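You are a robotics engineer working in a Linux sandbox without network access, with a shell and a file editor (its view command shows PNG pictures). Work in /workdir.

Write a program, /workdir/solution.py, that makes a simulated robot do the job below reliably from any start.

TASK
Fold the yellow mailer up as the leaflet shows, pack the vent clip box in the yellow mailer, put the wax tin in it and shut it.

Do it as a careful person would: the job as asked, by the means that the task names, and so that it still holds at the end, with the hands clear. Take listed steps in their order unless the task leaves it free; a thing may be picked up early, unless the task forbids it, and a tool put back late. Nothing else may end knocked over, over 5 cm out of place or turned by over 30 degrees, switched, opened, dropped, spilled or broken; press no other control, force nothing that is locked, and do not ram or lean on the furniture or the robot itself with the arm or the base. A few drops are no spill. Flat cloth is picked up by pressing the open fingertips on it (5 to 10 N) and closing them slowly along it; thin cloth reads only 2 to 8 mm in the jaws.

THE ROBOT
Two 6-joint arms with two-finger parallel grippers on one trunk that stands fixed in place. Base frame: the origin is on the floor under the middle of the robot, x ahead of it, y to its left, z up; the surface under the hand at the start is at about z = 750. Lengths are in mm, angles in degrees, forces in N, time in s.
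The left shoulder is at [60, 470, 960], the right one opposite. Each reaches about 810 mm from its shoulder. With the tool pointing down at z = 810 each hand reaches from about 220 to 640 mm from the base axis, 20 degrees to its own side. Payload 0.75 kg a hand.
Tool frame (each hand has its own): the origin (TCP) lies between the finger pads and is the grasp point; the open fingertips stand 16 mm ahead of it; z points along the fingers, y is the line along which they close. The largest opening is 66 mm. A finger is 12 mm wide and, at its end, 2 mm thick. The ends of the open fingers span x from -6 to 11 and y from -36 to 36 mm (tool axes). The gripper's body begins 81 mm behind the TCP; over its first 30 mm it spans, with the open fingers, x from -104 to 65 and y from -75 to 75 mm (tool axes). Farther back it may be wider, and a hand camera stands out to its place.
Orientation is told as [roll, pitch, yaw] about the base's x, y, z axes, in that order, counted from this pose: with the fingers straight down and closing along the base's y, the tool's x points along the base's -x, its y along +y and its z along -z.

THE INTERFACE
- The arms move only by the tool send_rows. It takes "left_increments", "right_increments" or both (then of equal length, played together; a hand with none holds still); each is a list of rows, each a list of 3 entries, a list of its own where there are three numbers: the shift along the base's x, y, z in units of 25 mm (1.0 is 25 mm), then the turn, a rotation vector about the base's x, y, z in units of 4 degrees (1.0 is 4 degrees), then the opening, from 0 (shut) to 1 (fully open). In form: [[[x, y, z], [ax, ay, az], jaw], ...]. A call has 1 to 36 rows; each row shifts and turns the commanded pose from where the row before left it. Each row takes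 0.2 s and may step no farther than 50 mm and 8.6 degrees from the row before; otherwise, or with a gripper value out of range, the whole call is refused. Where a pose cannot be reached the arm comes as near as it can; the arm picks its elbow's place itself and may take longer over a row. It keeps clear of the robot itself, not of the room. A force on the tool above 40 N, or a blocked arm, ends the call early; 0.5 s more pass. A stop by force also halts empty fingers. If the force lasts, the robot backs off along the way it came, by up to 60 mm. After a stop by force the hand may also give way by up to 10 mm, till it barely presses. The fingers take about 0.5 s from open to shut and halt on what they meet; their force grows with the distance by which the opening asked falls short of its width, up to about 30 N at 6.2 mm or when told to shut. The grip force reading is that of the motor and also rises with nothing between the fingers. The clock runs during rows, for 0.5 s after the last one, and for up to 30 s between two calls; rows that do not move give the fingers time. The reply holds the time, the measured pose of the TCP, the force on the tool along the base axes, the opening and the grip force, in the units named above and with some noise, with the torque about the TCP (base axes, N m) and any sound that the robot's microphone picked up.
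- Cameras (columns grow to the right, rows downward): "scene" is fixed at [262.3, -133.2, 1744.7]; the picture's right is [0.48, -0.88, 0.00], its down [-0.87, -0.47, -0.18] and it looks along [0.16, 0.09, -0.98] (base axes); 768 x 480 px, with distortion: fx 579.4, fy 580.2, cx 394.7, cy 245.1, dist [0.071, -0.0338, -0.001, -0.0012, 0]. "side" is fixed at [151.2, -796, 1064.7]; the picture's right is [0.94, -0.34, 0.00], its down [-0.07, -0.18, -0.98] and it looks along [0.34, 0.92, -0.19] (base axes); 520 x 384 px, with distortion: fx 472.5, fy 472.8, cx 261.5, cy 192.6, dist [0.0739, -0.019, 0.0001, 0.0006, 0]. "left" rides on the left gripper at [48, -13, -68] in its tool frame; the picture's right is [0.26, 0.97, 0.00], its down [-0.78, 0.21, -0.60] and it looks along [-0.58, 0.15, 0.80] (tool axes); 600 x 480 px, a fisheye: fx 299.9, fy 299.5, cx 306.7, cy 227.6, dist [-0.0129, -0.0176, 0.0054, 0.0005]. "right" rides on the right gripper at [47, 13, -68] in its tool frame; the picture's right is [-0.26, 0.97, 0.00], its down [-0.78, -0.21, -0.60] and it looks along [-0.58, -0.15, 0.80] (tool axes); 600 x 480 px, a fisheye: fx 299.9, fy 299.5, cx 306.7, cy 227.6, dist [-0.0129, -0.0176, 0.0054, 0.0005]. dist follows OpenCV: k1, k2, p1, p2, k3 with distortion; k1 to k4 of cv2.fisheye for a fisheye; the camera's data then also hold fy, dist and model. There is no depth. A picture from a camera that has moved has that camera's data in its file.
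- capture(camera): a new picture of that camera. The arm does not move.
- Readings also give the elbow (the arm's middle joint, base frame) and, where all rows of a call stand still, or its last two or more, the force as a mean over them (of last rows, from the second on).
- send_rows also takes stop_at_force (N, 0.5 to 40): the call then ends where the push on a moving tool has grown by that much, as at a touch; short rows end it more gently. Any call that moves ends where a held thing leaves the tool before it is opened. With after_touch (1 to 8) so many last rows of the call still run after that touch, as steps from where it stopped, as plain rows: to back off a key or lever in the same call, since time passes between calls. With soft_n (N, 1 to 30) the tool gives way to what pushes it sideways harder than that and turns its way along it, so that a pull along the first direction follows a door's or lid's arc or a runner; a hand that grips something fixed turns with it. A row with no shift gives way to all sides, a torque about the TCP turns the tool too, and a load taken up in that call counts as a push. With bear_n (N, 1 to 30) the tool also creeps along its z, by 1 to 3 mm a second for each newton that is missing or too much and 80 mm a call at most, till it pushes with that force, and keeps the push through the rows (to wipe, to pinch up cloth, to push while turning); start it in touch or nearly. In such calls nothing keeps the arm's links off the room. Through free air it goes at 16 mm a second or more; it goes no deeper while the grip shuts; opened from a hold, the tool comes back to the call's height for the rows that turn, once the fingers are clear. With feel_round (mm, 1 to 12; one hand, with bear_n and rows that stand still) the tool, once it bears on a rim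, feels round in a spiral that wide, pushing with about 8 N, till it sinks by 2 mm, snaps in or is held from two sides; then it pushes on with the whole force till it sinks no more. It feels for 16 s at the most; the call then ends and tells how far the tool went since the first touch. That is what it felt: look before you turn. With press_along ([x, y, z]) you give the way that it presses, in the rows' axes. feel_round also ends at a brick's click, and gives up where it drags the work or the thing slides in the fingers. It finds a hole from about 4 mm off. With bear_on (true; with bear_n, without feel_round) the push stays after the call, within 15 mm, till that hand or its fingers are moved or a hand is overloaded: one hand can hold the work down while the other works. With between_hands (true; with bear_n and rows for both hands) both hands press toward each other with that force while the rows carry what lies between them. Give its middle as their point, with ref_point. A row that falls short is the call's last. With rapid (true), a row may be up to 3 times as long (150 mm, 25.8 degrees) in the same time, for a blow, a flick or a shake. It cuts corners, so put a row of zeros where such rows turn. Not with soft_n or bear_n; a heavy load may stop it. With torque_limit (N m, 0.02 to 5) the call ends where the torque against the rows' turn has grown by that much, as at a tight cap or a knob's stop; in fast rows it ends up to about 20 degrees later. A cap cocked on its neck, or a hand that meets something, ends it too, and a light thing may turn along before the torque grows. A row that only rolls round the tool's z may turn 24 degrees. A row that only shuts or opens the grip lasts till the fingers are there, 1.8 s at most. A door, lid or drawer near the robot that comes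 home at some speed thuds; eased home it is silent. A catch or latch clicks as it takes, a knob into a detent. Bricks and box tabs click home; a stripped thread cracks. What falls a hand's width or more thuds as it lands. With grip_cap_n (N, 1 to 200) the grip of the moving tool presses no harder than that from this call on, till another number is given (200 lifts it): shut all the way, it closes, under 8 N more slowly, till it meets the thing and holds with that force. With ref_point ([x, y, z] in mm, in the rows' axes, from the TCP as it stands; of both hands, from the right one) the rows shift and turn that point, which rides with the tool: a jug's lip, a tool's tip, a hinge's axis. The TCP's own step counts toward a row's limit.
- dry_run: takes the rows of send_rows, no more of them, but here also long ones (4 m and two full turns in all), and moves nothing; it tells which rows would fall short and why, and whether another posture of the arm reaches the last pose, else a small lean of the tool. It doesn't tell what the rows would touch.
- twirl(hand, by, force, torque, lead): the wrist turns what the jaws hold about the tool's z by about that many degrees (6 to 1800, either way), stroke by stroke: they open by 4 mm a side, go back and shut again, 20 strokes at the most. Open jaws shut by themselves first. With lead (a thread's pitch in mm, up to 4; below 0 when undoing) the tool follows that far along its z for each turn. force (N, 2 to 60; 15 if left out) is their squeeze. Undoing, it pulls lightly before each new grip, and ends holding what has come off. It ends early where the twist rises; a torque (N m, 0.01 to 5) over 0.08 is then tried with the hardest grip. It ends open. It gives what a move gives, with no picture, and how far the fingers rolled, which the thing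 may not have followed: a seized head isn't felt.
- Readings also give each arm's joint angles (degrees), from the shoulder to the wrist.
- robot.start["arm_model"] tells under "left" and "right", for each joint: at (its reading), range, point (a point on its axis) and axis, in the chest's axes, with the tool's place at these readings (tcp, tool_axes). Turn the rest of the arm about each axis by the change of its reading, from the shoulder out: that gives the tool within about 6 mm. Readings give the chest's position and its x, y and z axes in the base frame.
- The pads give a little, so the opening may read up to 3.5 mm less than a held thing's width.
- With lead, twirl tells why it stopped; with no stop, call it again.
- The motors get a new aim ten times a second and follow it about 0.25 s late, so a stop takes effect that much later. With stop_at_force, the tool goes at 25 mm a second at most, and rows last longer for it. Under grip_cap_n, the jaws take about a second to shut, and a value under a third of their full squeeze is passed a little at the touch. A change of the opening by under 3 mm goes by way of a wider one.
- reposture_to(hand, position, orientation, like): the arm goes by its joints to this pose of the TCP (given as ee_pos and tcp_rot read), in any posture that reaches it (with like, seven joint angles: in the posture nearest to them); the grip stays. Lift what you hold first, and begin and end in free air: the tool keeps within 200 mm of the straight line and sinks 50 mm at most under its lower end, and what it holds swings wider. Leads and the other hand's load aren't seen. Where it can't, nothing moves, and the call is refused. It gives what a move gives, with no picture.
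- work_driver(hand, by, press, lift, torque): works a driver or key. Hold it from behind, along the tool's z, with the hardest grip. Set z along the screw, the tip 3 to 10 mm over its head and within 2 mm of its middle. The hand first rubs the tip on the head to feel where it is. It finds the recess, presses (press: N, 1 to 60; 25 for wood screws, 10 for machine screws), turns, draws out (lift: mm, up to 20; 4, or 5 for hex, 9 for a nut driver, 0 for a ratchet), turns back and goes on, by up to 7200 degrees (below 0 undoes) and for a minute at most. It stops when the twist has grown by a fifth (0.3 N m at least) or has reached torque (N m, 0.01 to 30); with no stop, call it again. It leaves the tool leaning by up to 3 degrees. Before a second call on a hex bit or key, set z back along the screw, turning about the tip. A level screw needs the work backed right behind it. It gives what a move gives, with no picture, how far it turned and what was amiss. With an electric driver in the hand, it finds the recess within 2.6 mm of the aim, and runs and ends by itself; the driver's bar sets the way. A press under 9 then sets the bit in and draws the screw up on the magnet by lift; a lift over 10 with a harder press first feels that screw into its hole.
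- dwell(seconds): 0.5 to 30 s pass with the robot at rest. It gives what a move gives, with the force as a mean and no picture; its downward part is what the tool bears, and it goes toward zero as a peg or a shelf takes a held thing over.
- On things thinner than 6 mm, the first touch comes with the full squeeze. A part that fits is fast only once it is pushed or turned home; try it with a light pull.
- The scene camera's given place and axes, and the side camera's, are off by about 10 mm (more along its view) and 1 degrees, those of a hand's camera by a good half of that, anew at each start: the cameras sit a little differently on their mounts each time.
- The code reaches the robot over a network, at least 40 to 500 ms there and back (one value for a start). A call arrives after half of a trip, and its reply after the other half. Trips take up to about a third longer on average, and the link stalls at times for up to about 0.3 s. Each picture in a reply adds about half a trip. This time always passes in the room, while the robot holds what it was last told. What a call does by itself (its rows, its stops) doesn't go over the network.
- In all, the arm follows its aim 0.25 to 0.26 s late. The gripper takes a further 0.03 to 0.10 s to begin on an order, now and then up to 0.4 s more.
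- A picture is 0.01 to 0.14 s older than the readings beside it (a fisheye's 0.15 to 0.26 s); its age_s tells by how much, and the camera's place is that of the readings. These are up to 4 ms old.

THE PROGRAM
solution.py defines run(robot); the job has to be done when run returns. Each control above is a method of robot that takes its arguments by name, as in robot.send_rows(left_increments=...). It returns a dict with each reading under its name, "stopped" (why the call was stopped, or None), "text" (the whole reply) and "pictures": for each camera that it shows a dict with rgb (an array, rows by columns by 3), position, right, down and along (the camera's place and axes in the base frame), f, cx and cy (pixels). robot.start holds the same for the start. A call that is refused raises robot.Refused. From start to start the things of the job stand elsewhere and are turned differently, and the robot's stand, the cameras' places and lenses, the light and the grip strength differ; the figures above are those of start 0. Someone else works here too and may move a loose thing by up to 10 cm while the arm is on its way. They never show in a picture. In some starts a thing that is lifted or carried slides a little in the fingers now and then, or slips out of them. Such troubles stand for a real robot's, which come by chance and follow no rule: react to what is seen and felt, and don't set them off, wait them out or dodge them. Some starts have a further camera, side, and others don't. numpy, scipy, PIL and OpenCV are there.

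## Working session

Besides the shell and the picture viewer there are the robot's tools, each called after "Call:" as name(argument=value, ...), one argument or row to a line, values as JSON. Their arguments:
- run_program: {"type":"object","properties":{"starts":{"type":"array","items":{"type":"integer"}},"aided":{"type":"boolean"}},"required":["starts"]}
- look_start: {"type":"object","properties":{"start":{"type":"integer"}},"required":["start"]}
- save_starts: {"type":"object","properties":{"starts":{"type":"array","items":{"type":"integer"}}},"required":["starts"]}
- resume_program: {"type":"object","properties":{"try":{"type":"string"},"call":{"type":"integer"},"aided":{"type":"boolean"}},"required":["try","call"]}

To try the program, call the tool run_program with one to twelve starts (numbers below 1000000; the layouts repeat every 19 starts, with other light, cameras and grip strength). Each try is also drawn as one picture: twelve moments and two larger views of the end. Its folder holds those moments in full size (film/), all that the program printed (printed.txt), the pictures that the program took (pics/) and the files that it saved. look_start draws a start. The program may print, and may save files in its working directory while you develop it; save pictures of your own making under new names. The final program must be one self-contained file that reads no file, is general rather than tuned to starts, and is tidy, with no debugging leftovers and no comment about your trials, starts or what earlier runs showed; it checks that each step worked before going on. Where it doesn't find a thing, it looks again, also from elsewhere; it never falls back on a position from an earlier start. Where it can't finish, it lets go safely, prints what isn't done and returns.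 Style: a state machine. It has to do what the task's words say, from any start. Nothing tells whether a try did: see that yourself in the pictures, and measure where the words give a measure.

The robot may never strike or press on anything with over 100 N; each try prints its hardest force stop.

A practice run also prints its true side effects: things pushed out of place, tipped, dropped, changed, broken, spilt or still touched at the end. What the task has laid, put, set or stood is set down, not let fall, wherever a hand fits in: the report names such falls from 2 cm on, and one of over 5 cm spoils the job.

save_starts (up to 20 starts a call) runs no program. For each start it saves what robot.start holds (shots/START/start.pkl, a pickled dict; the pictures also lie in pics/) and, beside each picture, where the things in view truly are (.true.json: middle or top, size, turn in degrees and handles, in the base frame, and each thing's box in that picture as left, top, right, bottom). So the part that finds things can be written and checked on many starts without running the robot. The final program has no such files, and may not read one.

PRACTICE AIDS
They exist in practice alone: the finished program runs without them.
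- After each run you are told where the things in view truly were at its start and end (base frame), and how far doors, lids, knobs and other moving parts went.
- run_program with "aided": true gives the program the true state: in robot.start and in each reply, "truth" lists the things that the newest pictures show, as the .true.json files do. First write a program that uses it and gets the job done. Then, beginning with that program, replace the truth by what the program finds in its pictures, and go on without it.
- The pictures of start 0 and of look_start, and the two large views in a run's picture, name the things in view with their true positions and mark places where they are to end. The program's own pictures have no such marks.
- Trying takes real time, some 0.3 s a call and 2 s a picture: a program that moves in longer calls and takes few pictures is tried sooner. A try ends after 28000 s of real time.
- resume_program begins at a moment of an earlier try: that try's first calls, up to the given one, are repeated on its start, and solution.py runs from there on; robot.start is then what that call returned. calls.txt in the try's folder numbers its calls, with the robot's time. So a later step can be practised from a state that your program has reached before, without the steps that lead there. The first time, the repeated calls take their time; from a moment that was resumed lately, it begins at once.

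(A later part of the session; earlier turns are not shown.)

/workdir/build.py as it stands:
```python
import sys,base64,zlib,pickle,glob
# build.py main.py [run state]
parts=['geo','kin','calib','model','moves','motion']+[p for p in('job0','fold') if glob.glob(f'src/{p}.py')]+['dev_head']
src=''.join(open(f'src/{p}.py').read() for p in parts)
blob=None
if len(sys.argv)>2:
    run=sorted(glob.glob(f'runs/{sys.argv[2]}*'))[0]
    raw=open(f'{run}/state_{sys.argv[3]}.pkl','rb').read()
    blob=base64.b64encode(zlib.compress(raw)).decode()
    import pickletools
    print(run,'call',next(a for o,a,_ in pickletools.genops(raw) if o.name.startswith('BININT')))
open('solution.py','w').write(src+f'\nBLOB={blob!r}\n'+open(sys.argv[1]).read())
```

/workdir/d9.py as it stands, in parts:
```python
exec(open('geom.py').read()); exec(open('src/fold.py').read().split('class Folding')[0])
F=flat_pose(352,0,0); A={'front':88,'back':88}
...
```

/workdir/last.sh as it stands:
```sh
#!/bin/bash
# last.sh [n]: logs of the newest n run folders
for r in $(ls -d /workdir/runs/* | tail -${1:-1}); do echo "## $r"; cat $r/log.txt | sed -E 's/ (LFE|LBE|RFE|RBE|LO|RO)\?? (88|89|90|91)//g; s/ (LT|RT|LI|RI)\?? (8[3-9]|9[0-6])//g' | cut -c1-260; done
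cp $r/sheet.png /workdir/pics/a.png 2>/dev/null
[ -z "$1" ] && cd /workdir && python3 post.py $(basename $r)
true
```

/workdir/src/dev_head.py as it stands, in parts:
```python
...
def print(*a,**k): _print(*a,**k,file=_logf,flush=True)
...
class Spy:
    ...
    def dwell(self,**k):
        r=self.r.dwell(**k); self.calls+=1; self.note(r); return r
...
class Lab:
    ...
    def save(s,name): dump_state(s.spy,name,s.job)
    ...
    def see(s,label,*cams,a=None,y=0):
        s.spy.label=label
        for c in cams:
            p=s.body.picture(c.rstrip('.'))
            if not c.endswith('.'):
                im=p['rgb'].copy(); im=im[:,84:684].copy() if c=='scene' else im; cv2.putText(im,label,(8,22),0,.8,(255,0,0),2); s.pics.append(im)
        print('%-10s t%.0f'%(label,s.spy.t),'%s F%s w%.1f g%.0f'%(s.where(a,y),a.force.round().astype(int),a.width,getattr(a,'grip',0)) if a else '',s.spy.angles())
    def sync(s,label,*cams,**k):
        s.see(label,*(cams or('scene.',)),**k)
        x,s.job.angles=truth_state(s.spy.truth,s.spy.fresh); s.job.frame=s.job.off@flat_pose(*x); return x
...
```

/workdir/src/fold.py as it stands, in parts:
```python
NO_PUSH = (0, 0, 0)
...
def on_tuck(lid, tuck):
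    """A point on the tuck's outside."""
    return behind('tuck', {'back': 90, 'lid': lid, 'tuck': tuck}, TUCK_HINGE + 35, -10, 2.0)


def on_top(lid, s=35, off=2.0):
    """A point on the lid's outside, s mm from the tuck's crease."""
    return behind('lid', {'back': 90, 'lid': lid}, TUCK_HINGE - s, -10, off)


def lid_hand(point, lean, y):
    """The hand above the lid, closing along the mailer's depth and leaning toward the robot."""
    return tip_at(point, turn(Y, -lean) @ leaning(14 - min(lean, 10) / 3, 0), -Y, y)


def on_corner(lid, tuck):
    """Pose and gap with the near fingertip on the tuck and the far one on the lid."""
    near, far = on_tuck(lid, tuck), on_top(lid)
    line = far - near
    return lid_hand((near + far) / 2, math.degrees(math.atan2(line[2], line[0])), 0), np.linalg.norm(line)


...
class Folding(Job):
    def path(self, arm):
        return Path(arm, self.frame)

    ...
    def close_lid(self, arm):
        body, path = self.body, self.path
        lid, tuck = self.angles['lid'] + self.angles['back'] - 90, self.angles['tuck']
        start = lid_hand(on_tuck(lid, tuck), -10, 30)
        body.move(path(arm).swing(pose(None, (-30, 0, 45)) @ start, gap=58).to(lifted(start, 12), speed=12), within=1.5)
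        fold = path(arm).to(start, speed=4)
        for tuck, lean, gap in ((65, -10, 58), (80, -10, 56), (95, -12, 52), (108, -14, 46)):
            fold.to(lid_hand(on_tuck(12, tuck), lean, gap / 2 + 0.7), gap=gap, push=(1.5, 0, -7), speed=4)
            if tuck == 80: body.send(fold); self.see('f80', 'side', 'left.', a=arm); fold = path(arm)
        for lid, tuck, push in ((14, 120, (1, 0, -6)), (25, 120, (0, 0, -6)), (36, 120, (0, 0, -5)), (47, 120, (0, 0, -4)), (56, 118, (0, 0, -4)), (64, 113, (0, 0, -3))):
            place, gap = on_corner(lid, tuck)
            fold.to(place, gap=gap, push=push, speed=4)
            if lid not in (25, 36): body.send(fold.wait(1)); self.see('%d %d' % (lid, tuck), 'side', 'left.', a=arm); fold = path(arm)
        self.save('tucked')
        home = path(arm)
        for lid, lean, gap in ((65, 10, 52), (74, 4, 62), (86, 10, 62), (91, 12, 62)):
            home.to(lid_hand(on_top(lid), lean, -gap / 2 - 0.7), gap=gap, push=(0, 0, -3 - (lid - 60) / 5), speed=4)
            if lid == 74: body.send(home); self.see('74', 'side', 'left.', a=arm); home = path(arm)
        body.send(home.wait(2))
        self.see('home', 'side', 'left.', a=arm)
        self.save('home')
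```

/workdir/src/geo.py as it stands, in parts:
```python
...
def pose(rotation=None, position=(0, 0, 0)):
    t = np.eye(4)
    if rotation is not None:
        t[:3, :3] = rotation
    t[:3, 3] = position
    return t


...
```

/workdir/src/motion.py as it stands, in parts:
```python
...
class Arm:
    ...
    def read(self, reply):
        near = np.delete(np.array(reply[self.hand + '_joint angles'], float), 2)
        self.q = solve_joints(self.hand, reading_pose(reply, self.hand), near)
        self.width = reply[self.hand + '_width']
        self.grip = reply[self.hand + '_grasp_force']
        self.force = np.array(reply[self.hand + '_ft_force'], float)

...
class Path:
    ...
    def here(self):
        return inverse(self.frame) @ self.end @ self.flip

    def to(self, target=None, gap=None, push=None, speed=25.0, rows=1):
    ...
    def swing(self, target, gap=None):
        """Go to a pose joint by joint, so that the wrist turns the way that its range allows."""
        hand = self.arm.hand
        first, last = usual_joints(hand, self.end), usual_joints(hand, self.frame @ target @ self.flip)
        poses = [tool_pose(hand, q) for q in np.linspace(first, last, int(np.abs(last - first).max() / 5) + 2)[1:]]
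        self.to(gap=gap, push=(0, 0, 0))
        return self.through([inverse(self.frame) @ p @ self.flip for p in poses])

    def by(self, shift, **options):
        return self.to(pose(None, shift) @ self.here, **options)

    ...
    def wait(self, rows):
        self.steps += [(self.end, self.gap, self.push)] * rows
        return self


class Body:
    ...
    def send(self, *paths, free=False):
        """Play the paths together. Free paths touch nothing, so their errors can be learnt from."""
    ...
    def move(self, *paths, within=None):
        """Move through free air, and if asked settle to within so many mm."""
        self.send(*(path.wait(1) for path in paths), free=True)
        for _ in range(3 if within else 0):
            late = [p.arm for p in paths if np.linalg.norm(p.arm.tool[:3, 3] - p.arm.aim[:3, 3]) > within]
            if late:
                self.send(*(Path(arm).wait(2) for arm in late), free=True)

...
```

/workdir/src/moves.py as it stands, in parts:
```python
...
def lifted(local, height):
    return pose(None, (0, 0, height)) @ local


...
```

View /workdir/pics/a.png

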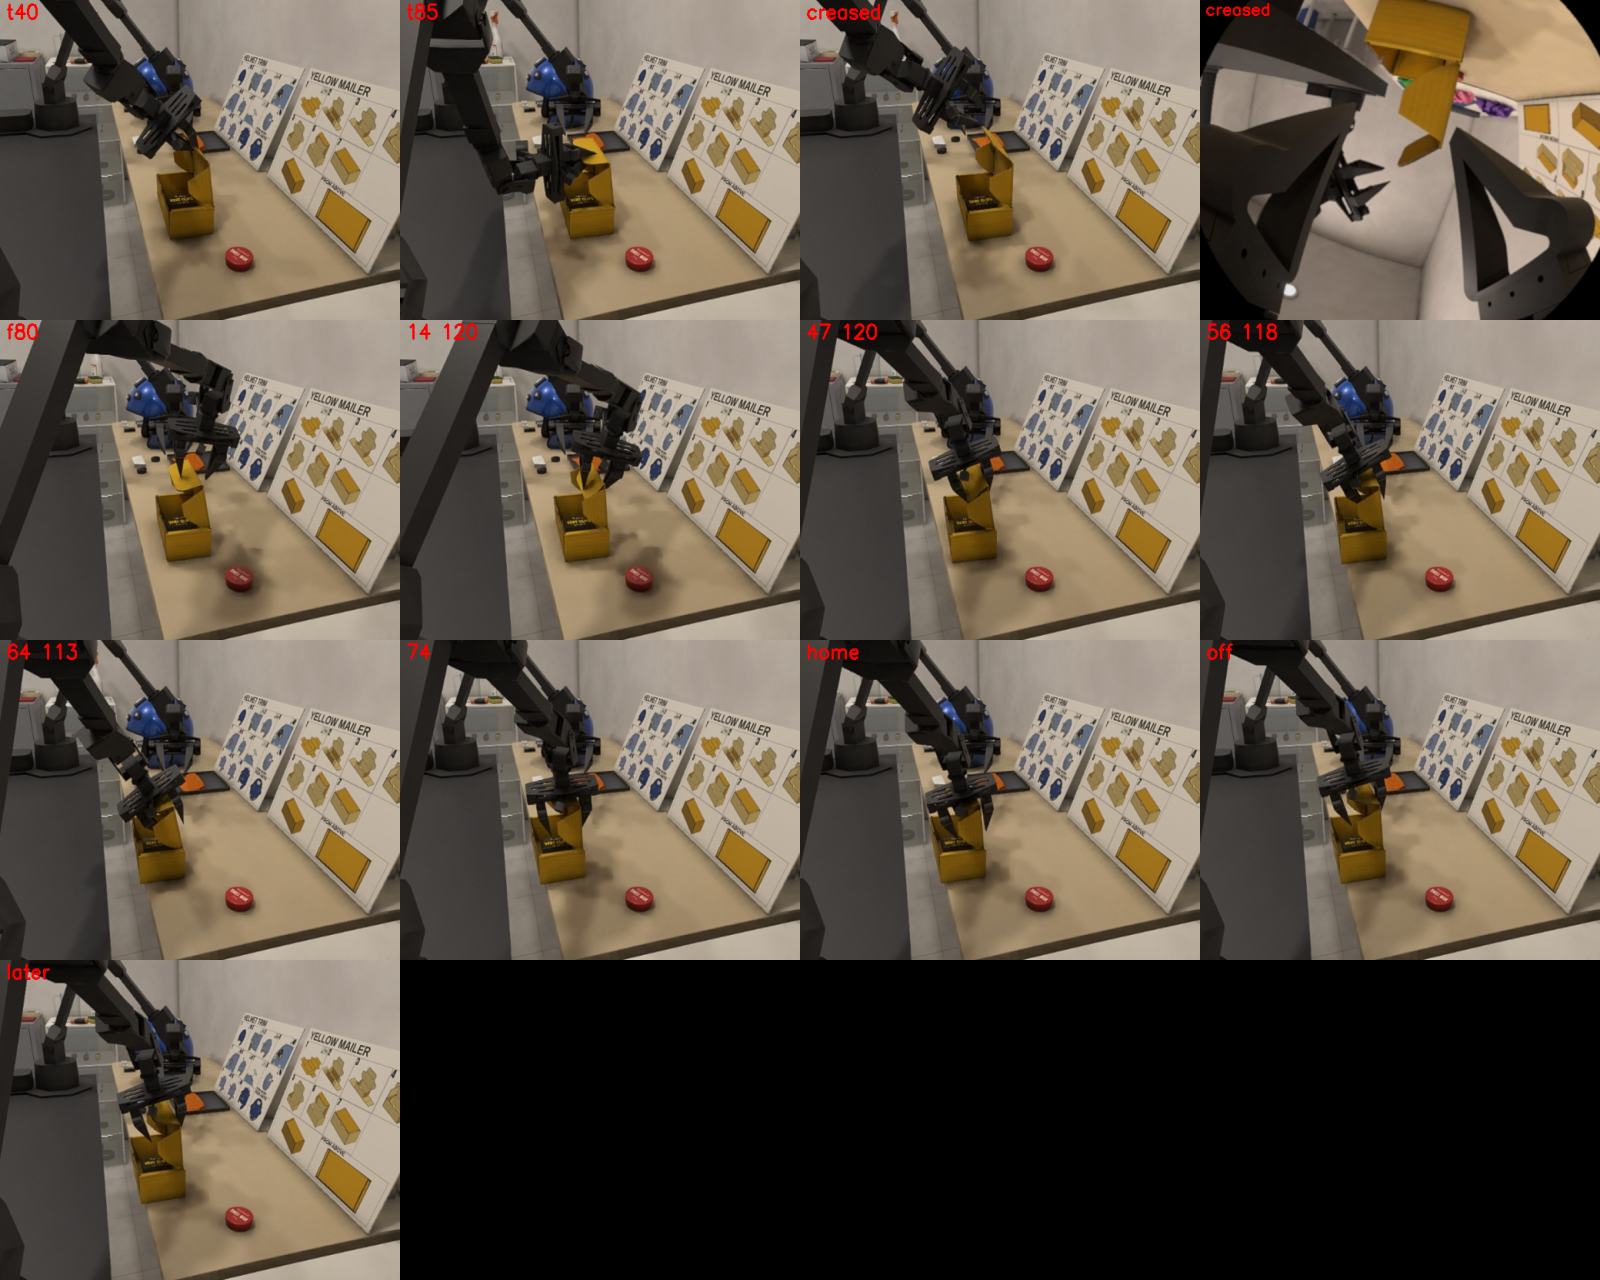

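```bash
cd /workdir; python3 - <<'E'
s=open('src/fold.py').read()
s=s.replace("TUCK_HINGE + 35, -10, 2.0)","TUCK_HINGE + 19, -10, 2.0)").replace("def on_top(lid, s=35,","def on_top(lid, s=19,")
a=s.index("        start = lid_hand(on_tuck(lid, tuck), -10, 30)"); b=s.index("        self.save('tucked')")
s=s[:a]+'''        start = lid_hand(on_tuck(lid, tuck), -10, 21)
        body.move(path(arm).by((0, 0, 15)).swing(pose(None, (-15, 0, 60)) @ start, gap=40).to(lifted(start, 10), speed=12), within=1.5)
        fold = path(arm).to(start, speed=4)
        for tuck, lean, gap in ((65, -10, 38), (80, -10, 36), (95, -12, 33), (108, -14, 28)):
            fold.to(lid_hand(on_tuck(10, tuck), lean, gap / 2 + 0.7), gap=gap, push=(1, 0, -5), speed=3)
            if tuck == 80: body.send(fold); self.see('f80', 'side', 'left.', a=arm); print(path(arm).here[:3,3]+16*path(arm).here[:3,2]); fold = path(arm)
        for lid, tuck, push in ((12, 118, (0, 0, -5)), (25, 118, (0, 0, -6)), (36, 118, (0, 0, -5)), (47, 118, (0, 0, -3)), (58, 118, (0, 0, -2)), (72, 112, (0, 0, -2))):
            place, gap = on_corner(lid, tuck)
            fold.to(place, gap=gap, push=push, speed=4)
            if lid not in (36,): body.send(fold.wait(1)); self.see('%d %d' % (lid, tuck), 'side', 'left.', a=arm); print(place[:3,3]+16*place[:3,2],gap); fold = path(arm)
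'''+s[b:]
s=s.replace("((65, 10, 52), (74, 4, 62), (86, 10, 62), (91, 12, 62))","((73, 18, 36), (80, 10, 46), (86, 10, 48), (91, 12, 48))").replace("if lid == 74: body.send(home); self.see('74'","if lid == 80: body.send(home); self.see('80'")
open('src/fold.py','w').write(s)
E
cat > exp28.py <<'E'
def main(lab,body,L,R):
    job=lab.job; path=job.path; lab.sync('start','left.','right.')
    job.close_lid(R)
    body.robot.dwell(seconds=8)
    body.move(path(R).by((0,0,40),push=NO_PUSH,speed=5)); lab.see('off','side','left.',a=R)
    body.robot.dwell(seconds=20); lab.see('later','side',a=R)
E
python3 build.py exp28.py 048 creased
```

```text
runs/048_start14 call 280
```

Call:
resume_program(
  try="048_start14",
  call=280,
  aided=true,
)

```text
start 14: the program ran to its end; ended at 710 s after 34 calls; force stops 0; side effects: none; picture: runs/049_start14/film.png
truly, at the start (base frame, mm): yellow mailer middle [370.0, 50.0, 751.0], turned -90.0 degrees; vent clip box middle [470.0, 282.0, 758.0], turned 16.0 degrees; yellow mailer inside top [374.0, 50.0, 753.0], turned -90.0 degrees; wax tin middle [354.0, -222.0, 758.0], turned -72.0 degrees; yellow mailer left inner wall middle [370.0, 238.0, 751.0], turned to -0.0 degrees (shut 90.0, open 0.0); yellow mailer left wall top middle [370.0, 206.0, 751.0], turned to -0.0 degrees (shut 90.0, open 0.0); yellow mailer left outer wall middle [370.0, 173.0, 751.0], turned to -0.0 degrees (shut 90.0, open 0.0); yellow mailer left front ear middle [296.0, 160.0, 751.0], turned to -0.0 degrees (shut 90.0, open 0.0); yellow mailer left back ear middle [445.0, 160.0, 751.0], turned to 0.0 degrees (shut 90.0, open 0.0); yellow mailer right front ear middle [296.0, -60.0, 751.0], turned to -0.0 degrees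 (shut 90.0, open 0.0); yellow mailer right outer wall middle [370.0, -73.0, 751.0], turned to -0.0 degrees (shut 90.0, open 0.0); yellow mailer right wall top middle [370.0, -106.0, 751.0], turned to -0.0 degrees (shut 90.0, open 0.0); pivot cap middle [315.0, 415.0, 756.0], turned -90.0 degrees; yellow mailer right inner wall middle [370.0, -138.0, 751.0], turned to -0.0 degrees (shut 90.0, open 0.0); yellow mailer front wall middle [294.0, 50.0, 751.0], turned to 0.0 degrees (shut 90.0, open 0.0); yellow mailer left lid wing middle [520.0, 153.0, 751.0], turned to 0.0 degrees (shut 90.0, open 0.0)
truly, at the end (base frame, mm): yellow mailer middle [356.0, -14.0, 751.0], turned -92.0 degrees; wax tin middle [419.0, -204.0, 758.0], turned -65.0 degrees; yellow mailer lid middle [356.0, -14.0, 809.0], turned to 91.0 degrees (shut 90.0, open 0.0); yellow mailer front wall middle [307.0, -12.0, 781.0], turned to 85.2 degrees (shut 90.0, open 0.0); yellow mailer tuck flap middle [312.0, -12.0, 781.0], turned to 88.4 degrees (shut 90.0, open 0.0); yellow mailer right wall top middle [352.0, -104.0, 811.0], turned to 84.0 degrees (shut 90.0, open 0.0); yellow mailer left wall top middle [359.0, 76.0, 811.0], turned to 84.0 degrees (shut 90.0, open 0.0); yellow mailer right front ear middle [324.0, -103.0, 781.0], turned to 89.3 degrees (shut 90.0, open 0.0); yellow mailer right lid wing middle [354.0, -96.0, 787.0], turned to 89.0 degrees (shut 90.0, open 0.0); yellow mailer left front ear middle [330.0, 77.0, 781.0], turned to 89.3 degrees (shut 90.0, open 0.0); yellow mailer right inner wall middle [352.0, -100.0, 783.0], turned to 95.2 degrees (shut 90.0, open 0.0); yellow mailer back wall middle [401.0, -16.0, 781.0], turned to 91.3 degrees (shut 90.0, open 0.0); yellow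 mailer left inner wall middle [359.0, 72.0, 783.0], turned to 95.2 degrees (shut 90.0, open 0.0); yellow mailer right outer wall middle [352.0, -108.0, 781.0], turned to 89.5 degrees (shut 90.0, open 0.0); yellow mailer left outer wall middle [359.0, 79.0, 781.0], turned to 89.5 degrees (shut 90.0, open 0.0); pivot cap middle [315.0, 415.0, 756.0], turned -90.0 degrees
truly, parts that move: yellow mailer left inner wall turns from 90 (shut) to 0 (open) degrees: -0 at the start, -0 to 95.2 on the way, 95.2 at the end; yellow mailer left wall top turns from 90 (shut) to 0 (open) degrees: -0 at the start, -0 to 84.1 on the way, 84 at the end; yellow mailer left outer wall turns from 90 (shut) to 0 (open) degrees: -0 at the start, -0 to 89.5 on the way, 89.5 at the end; yellow mailer left front ear turns from 90 (shut) to 0 (open) degrees: -0 at the start, -0 to 89.4 on the way, 89.3 at the end; yellow mailer left back ear turns from 90 (shut) to 0 (open) degrees: 0 at the start, 0 to 89.4 on the way, 89.4 at the end; yellow mailer right front ear turns from 90 (shut) to 0 (open) degrees: -0 at the start, -0 to 89.4 on the way, 89.3 at the end; yellow mailer right outer wall turns from 90 (shut) to 0 (open) degrees: -0 at the start, -0 to 89.5 on the way, 89.5 at the end; yellow mailer right wall top turns from 90 (shut) to 0 (open) degrees: -0 at the start, -0 to 84 on the way, 84 at the end
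```

```bash
cd /workdir; ./last.sh
```

```text
## /workdir/runs/049_start14
start      t0  M[353.4 -10.   -2.9] F 87 B? 88 TUCK 48 LW 95 RW 87
f80        t646 [ 34.3 -12.  151.2] F[ 9 10  6] w36.4 g1 M[351.4 -11.3  -3.6] F? 87 B 89 LID 10 TUCK 74 LW 95 RW 87
[ 30.5  -6.7 148.8]
   ! 288 stopped in row 7 (right hand): the held thing left the tool; the commanded pose is now the measured one
12 118     t650 [ 27.5 -11.3 132.8] F[1 1 2] w23.5 g1 M[345.6 -11.3  -4.2] F 87 B 90 TUCK 129 LW 95 RW 87
[ 23.3  -6.7 135.2] 23.00011604939051
25 118     t654 [  8.6 -11.1 126.8] F[ 8 10  6] w23.0 g2 M[345.7 -11.3  -4.2] F 87 B 91 LID 15 TUCK 130 LW 95 RW 87
[  7.1  -6.6 127.8] 23.00011604939049
47 118     t658 [-15.3  -9.8 110.1] F[3 4 3] w23.7 g4 M[345.6 -11.3  -4.2] F 87 B 91 LID 38 TUCK 128 LW 95 RW 88
[-15.1  -6.6 107.8] 23.00011604939051
58 118     t662 [-23.4  -8.4  99.3] F[2 3 6] w23.6 g3 M[346.3 -10.3  -4.3] F 87 B 91 LID 50 TUCK 128 LW 95 RW 88
[-22.9  -6.6  95.2] 23.000116049390464
72 112     t666 [-31.9  -9.3  73.4] F[1 0 5] w23.8 g6 M[351.5 -11.9  -3.7] F 87 B 91 LID 75 TUCK 118 LW 95 RW 89
[-30.2  -6.6  77.4] 24.565480622108556
== state tucked call 302
80         t670 [-46.7 -15.6  61.2] F[-4 -7  3] w45.8 g0 M[356.1 -14.5  -2. ] F 85 B 91 LID 88 TUCK 91 LW 95 RW 89
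home       t674 [-44.8 -12.8  54.6] F[-1 -5 16] w48.0 g2 M[359.  -12.   -1.3] F 85 B 91 LID 92 TUCK 88 LW 95 RW 89
== state home call 308
off        t687 [-48.9 -11.3  92.8] F[ 0 -1 -6] w47.3 g0 M[355.5 -14.   -2.2] F 85 B 91 LID 91 TUCK 88 LW 95 RW 89
later      t709 [-48.9 -11.3  92.8] F[ 0 -1 -6] w47.3 g0 M[355.4 -13.9  -2.2] F 85 B 91 LID 91 TUCK 88 LW 95 RW 89
  ~283 start r: f+-tuck 4@24/26  
  ~310 home r: rail-tuck 3@4/9  
```

View /workdir/pics/a.png

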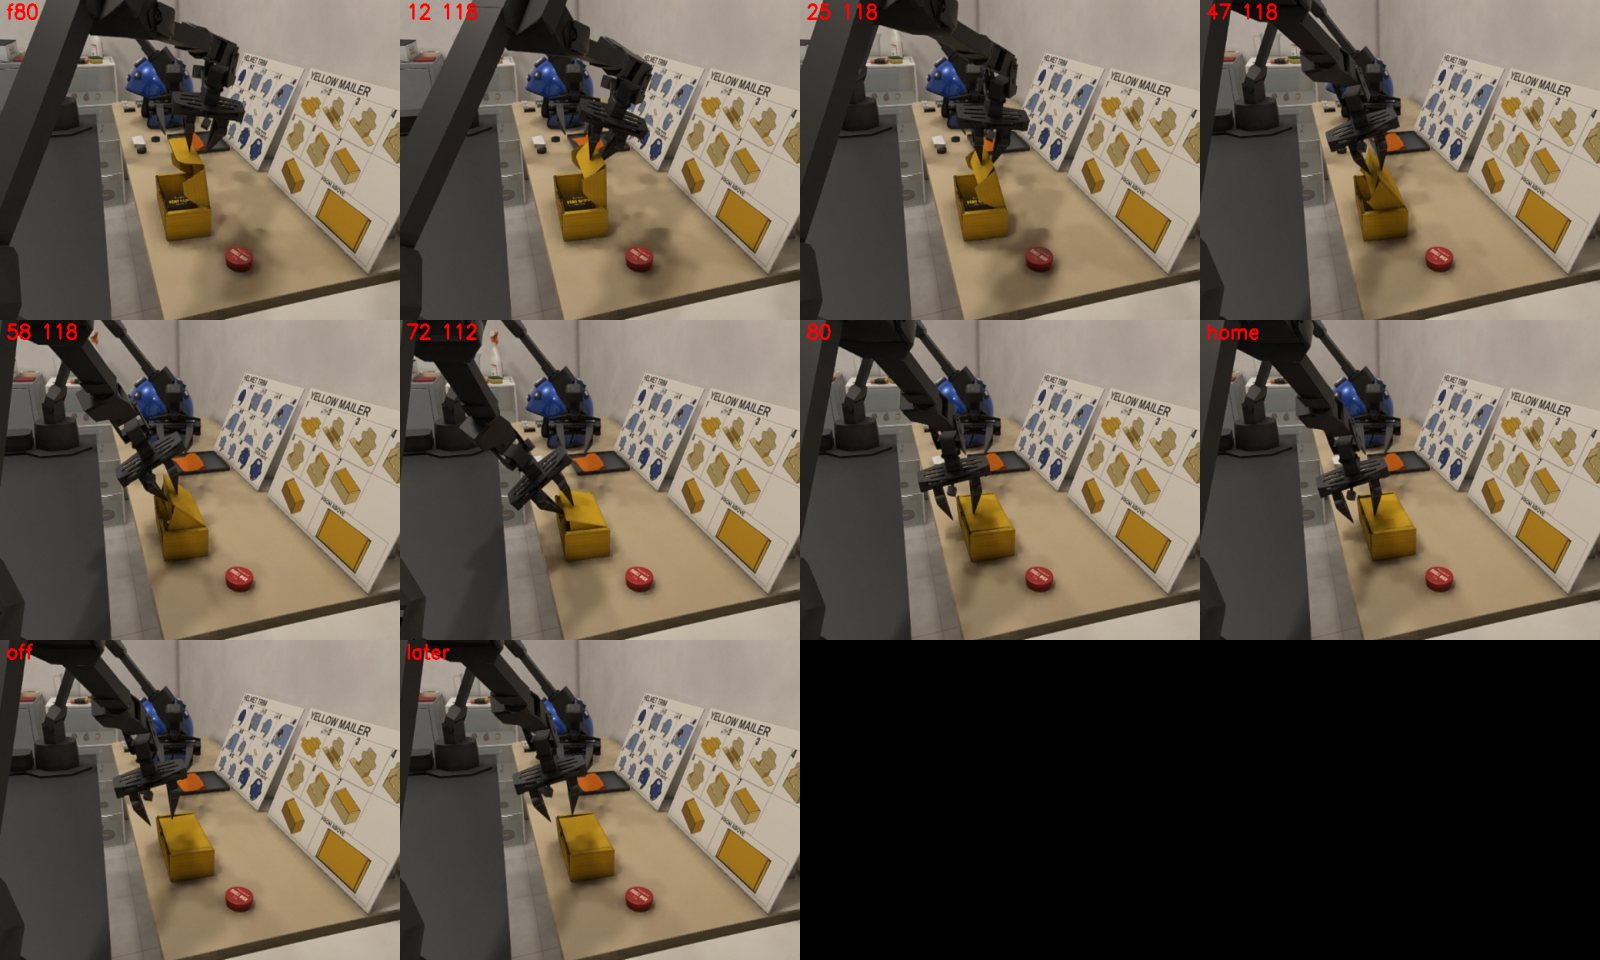

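```bash
cd /workdir && ls && wc -l src/*.py && cat src/geo.py src/model.py
```

```text
avg.npy
build.py
cal1.pkl
d1.py
d10.py
d11.py
d12.py
d2.py
d3.py
d4.py
d5.py
d6.py
d7.py
d8.py
d9.py
dev.py
exp1.py
exp10.py
exp11.py
exp12.py
exp13.py
exp14.py
exp15.py
exp16.py
exp17.py
exp18.py
exp19.py
exp2.py
exp20.py
exp21.py
exp22.py
exp23.py
exp24.py
exp25.py
exp26.py
exp27.py
exp28.py
exp3.py
exp4.py
exp5.py
exp6.py
exp7.py
exp8.py
exp9.py
geom.py
last.sh
pics
post.py
runs
shots
show.py
solution.py
src
start0
t1.py
t10.py
t11.py
t12.py
t2.py
t3.py
t4.py
t5.py
t6.py
t7.py
t8.py
t9.py
  197 src/calib.py
  106 src/dev_head.py
  335 src/fold.py
  114 src/geo.py
   42 src/job0.py
   80 src/kin.py
   54 src/model.py
  173 src/motion.py
   78 src/moves.py
 1179 total
import math
import re

import cv2
import numpy as np
from scipy.optimize import least_squares
from scipy.spatial.transform import Rotation as Rot

HANDS = ('left', 'right')
SIDE = {'left': 1.0, 'right': -1.0}
X, Y, Z = np.eye(3)
DOWN = np.diag([-1.0, 1.0, -1.0])
TIP = 16.0


def unit(v):
    v = np.asarray(v, float)
    return v / np.linalg.norm(v)


def turn(axis, degrees):
    """Rotation matrix about a unit axis."""
    return cv2.Rodrigues(np.asarray(axis, float) * math.radians(degrees))[0]


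def from_rotvec(degrees):
    return cv2.Rodrigues(np.radians(np.asarray(degrees, float)))[0]


def to_rotvec(matrix):
    return Rot.from_matrix(matrix).as_rotvec(degrees=True)


def pose(rotation=None, position=(0, 0, 0)):
    t = np.eye(4)
    if rotation is not None:
        t[:3, :3] = rotation
    t[:3, 3] = position
    return t


def inverse(t):
    return pose(t[:3, :3].T, -t[:3, :3].T @ t[:3, 3])


def apply(t, points):
    return np.asarray(points, float) @ t[:3, :3].T + t[:3, 3]


def about(point, axis, degrees):
    """The motion that turns about the line through point along axis."""
    r = turn(axis, degrees)
    point = np.asarray(point, float)
    return pose(r, point - r @ point)


def from_rpy(rpy):
    return Rot.from_euler('xyz', rpy, degrees=True).as_matrix() @ DOWN


def to_rpy(rotation):
    return Rot.from_matrix(rotation @ DOWN).as_euler('xyz', degrees=True)


def reading_pose(reply, hand):
    return pose(from_rpy(reply[hand + '_tcp_rot']), reply[hand + '_ee_pos'])


class Lens:
    """Maps between rays in a camera's frame (right, down, along) and pixels."""

    def __init__(self, picture):
        self.f = np.array([picture['f'], picture.get('fy', picture['f'])], float)
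        self.c = np.array([picture['cx'], picture['cy']], float)
        self.fisheye = picture.get('model') == 'fisheye'
        self.dist = np.array(picture.get('dist', np.zeros(5)), float)

    def project(self, points):
        p = np.asarray(points, float)
        k = self.dist
        if self.fisheye:
            r = np.maximum(np.hypot(p[..., 0], p[..., 1]), 1e-9)
            th = np.arctan2(r, p[..., 2])
            t2 = np.minimum(th * th, 2.4)
            scale = th * (1 + t2 * (k[0] + t2 * (k[1] + t2 * (k[2] + t2 * k[3])))) / r
            return p[..., :2] * scale[..., None] * self.f + self.c
        z = np.maximum(p[..., 2], 1e-3)
        x, y = p[..., 0] / z, p[..., 1] / z
        r2 = np.minimum(x * x + y * y, 1.5)
        g = 1 + r2 * (k[0] + r2 * (k[1] + r2 * k[4]))
        xd = x * g + 2 * k[2] * x * y + k[3] * (r2 + 2 * x * x)
        yd = y * g + k[2] * (r2 + 2 * y * y) + 2 * k[3] * x * y
        return np.stack([xd, yd], -1) * self.f + self.c

    def rays(self, pixels):
        d = (np.asarray(pixels, float) - self.c) / self.f
        k = self.dist
        if self.fisheye:
            rd = np.maximum(np.linalg.norm(d, axis=-1), 1e-9)
            th = rd.copy()
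            for _ in range(8):
                t2 = th * th
                th = rd / (1 + t2 * (k[0] + t2 * (k[1] + t2 * (k[2] + t2 * k[3]))))
            return np.concatenate([d * (np.sin(th) / rd)[..., None], np.cos(th)[..., None]], -1)
        p = np.concatenate([d, np.ones(d.shape[:-1] + (1,))], -1)
        for _ in range(8):
            p[..., :2] += d - (self.project(p) - self.c) / self.f
        return p / np.linalg.norm(p, axis=-1, keepdims=True)


def camera_pose(picture):
    axes = np.array([picture['right'], picture['down'], picture['along']], float).T
    u, _, vt = np.linalg.svd(axes)
    return pose(u @ vt, picture['position'])


# ---------------------------------------------------------------- the mailer as hinged panels

HALF_DEPTH, HALF_WIDTH, WALL = 46.5, 93.2, 59.2
EAR_HINGE, WING_HINGE = 90.0, 82.0
LID_HINGE, TUCK_HINGE = HALF_DEPTH + WALL, 195.4
TOP_HINGE, INNER_HINGE = 152.3, 159.1


def mirrored(half):
    """A whole outline from its left half."""
    return list(half) + [(u, -v) for u, v in reversed(half)]


def make_panels():
    """For each panel: its parent, a point of its crease, the crease's axis and the outline, all in the flat blank."""
    panels = {
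        'floor': (None, (0, 0), Z, mirrored([(-HALF_DEPTH, HALF_WIDTH), (HALF_DEPTH, HALF_WIDTH)])),
        'front': ('floor', (-HALF_DEPTH, 0), Y,
                  mirrored([(-95, 2), (-100, 8.8), (-105.1, 10), (-105.1, EAR_HINGE), (-HALF_DEPTH, EAR_HINGE)])),
        'back': ('floor', (HALF_DEPTH, 0), -Y, mirrored([(HALF_DEPTH, EAR_HINGE), (LID_HINGE, EAR_HINGE)])),
        'lid': ('back', (LID_HINGE, 0), -Y, mirrored([(LID_HINGE, WING_HINGE), (TUCK_HINGE, WING_HINGE)])),
        'tuck': ('lid', (TUCK_HINGE, 0), -Y,
                 mirrored([(TUCK_HINGE, 76.7), (234, 76.7), (242, 74.6), (247.4, 69), (249.4, 61)]))}
    ear = [(50.5, EAR_HINGE), (50.5, 128.7), (54, 132), (87.7, 132), (103, 107.5), (103.5, EAR_HINGE)]
    for hand, s in SIDE.items():
        for name, parent, crease, outline in (
                ('front ear', 'front', EAR_HINGE, [(-u, v) for u, v in ear]),
                ('back ear', 'back', EAR_HINGE, ear),
                ('outer', 'floor', HALF_WIDTH,
                 [(-47.7, HALF_WIDTH), (-47.7, TOP_HINGE), (47.7, TOP_HINGE), (47.7, HALF_WIDTH)]),
                ('top', hand + ' outer', TOP_HINGE,
                 [(-44, TOP_HINGE), (-43.7, INNER_HINGE), (43.7, INNER_HINGE), (44, TOP_HINGE)]),
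                ('inner', hand + ' top', INNER_HINGE,
                 [(-43.7, INNER_HINGE), (-41, 216.2), (41, 216.2), (43.7, INNER_HINGE)]),
                ('wing', 'lid', WING_HINGE, [(109.4, WING_HINGE), (112.3, 93.6), (118.9, 105.1), (134, 121.5),
                                             (146.8, 132), (171.7, 132), (188.9, WING_HINGE)])):
            panels[hand + ' ' + name] = (parent, (0, s * crease), s * X, [(u, s * v) for u, v in outline])
    return {name: (parent, np.r_[point, CARD / 2], axis, np.array(outline, float))
            for name, (parent, point, axis, outline) in panels.items()}


PANELS = make_panels()
CREASES = [name for name in PANELS if name != 'floor']


def panel_poses(angles):
    """For each panel, the motion from its place in the flat blank to its place at these crease angles."""
    poses = {'floor': np.eye(4)}
    for name in CREASES:
        parent, point, axis, _ = PANELS[name]
        poses[name] = poses[parent] @ about(point, axis, angles.get(name, 0.0))
    return poses
```

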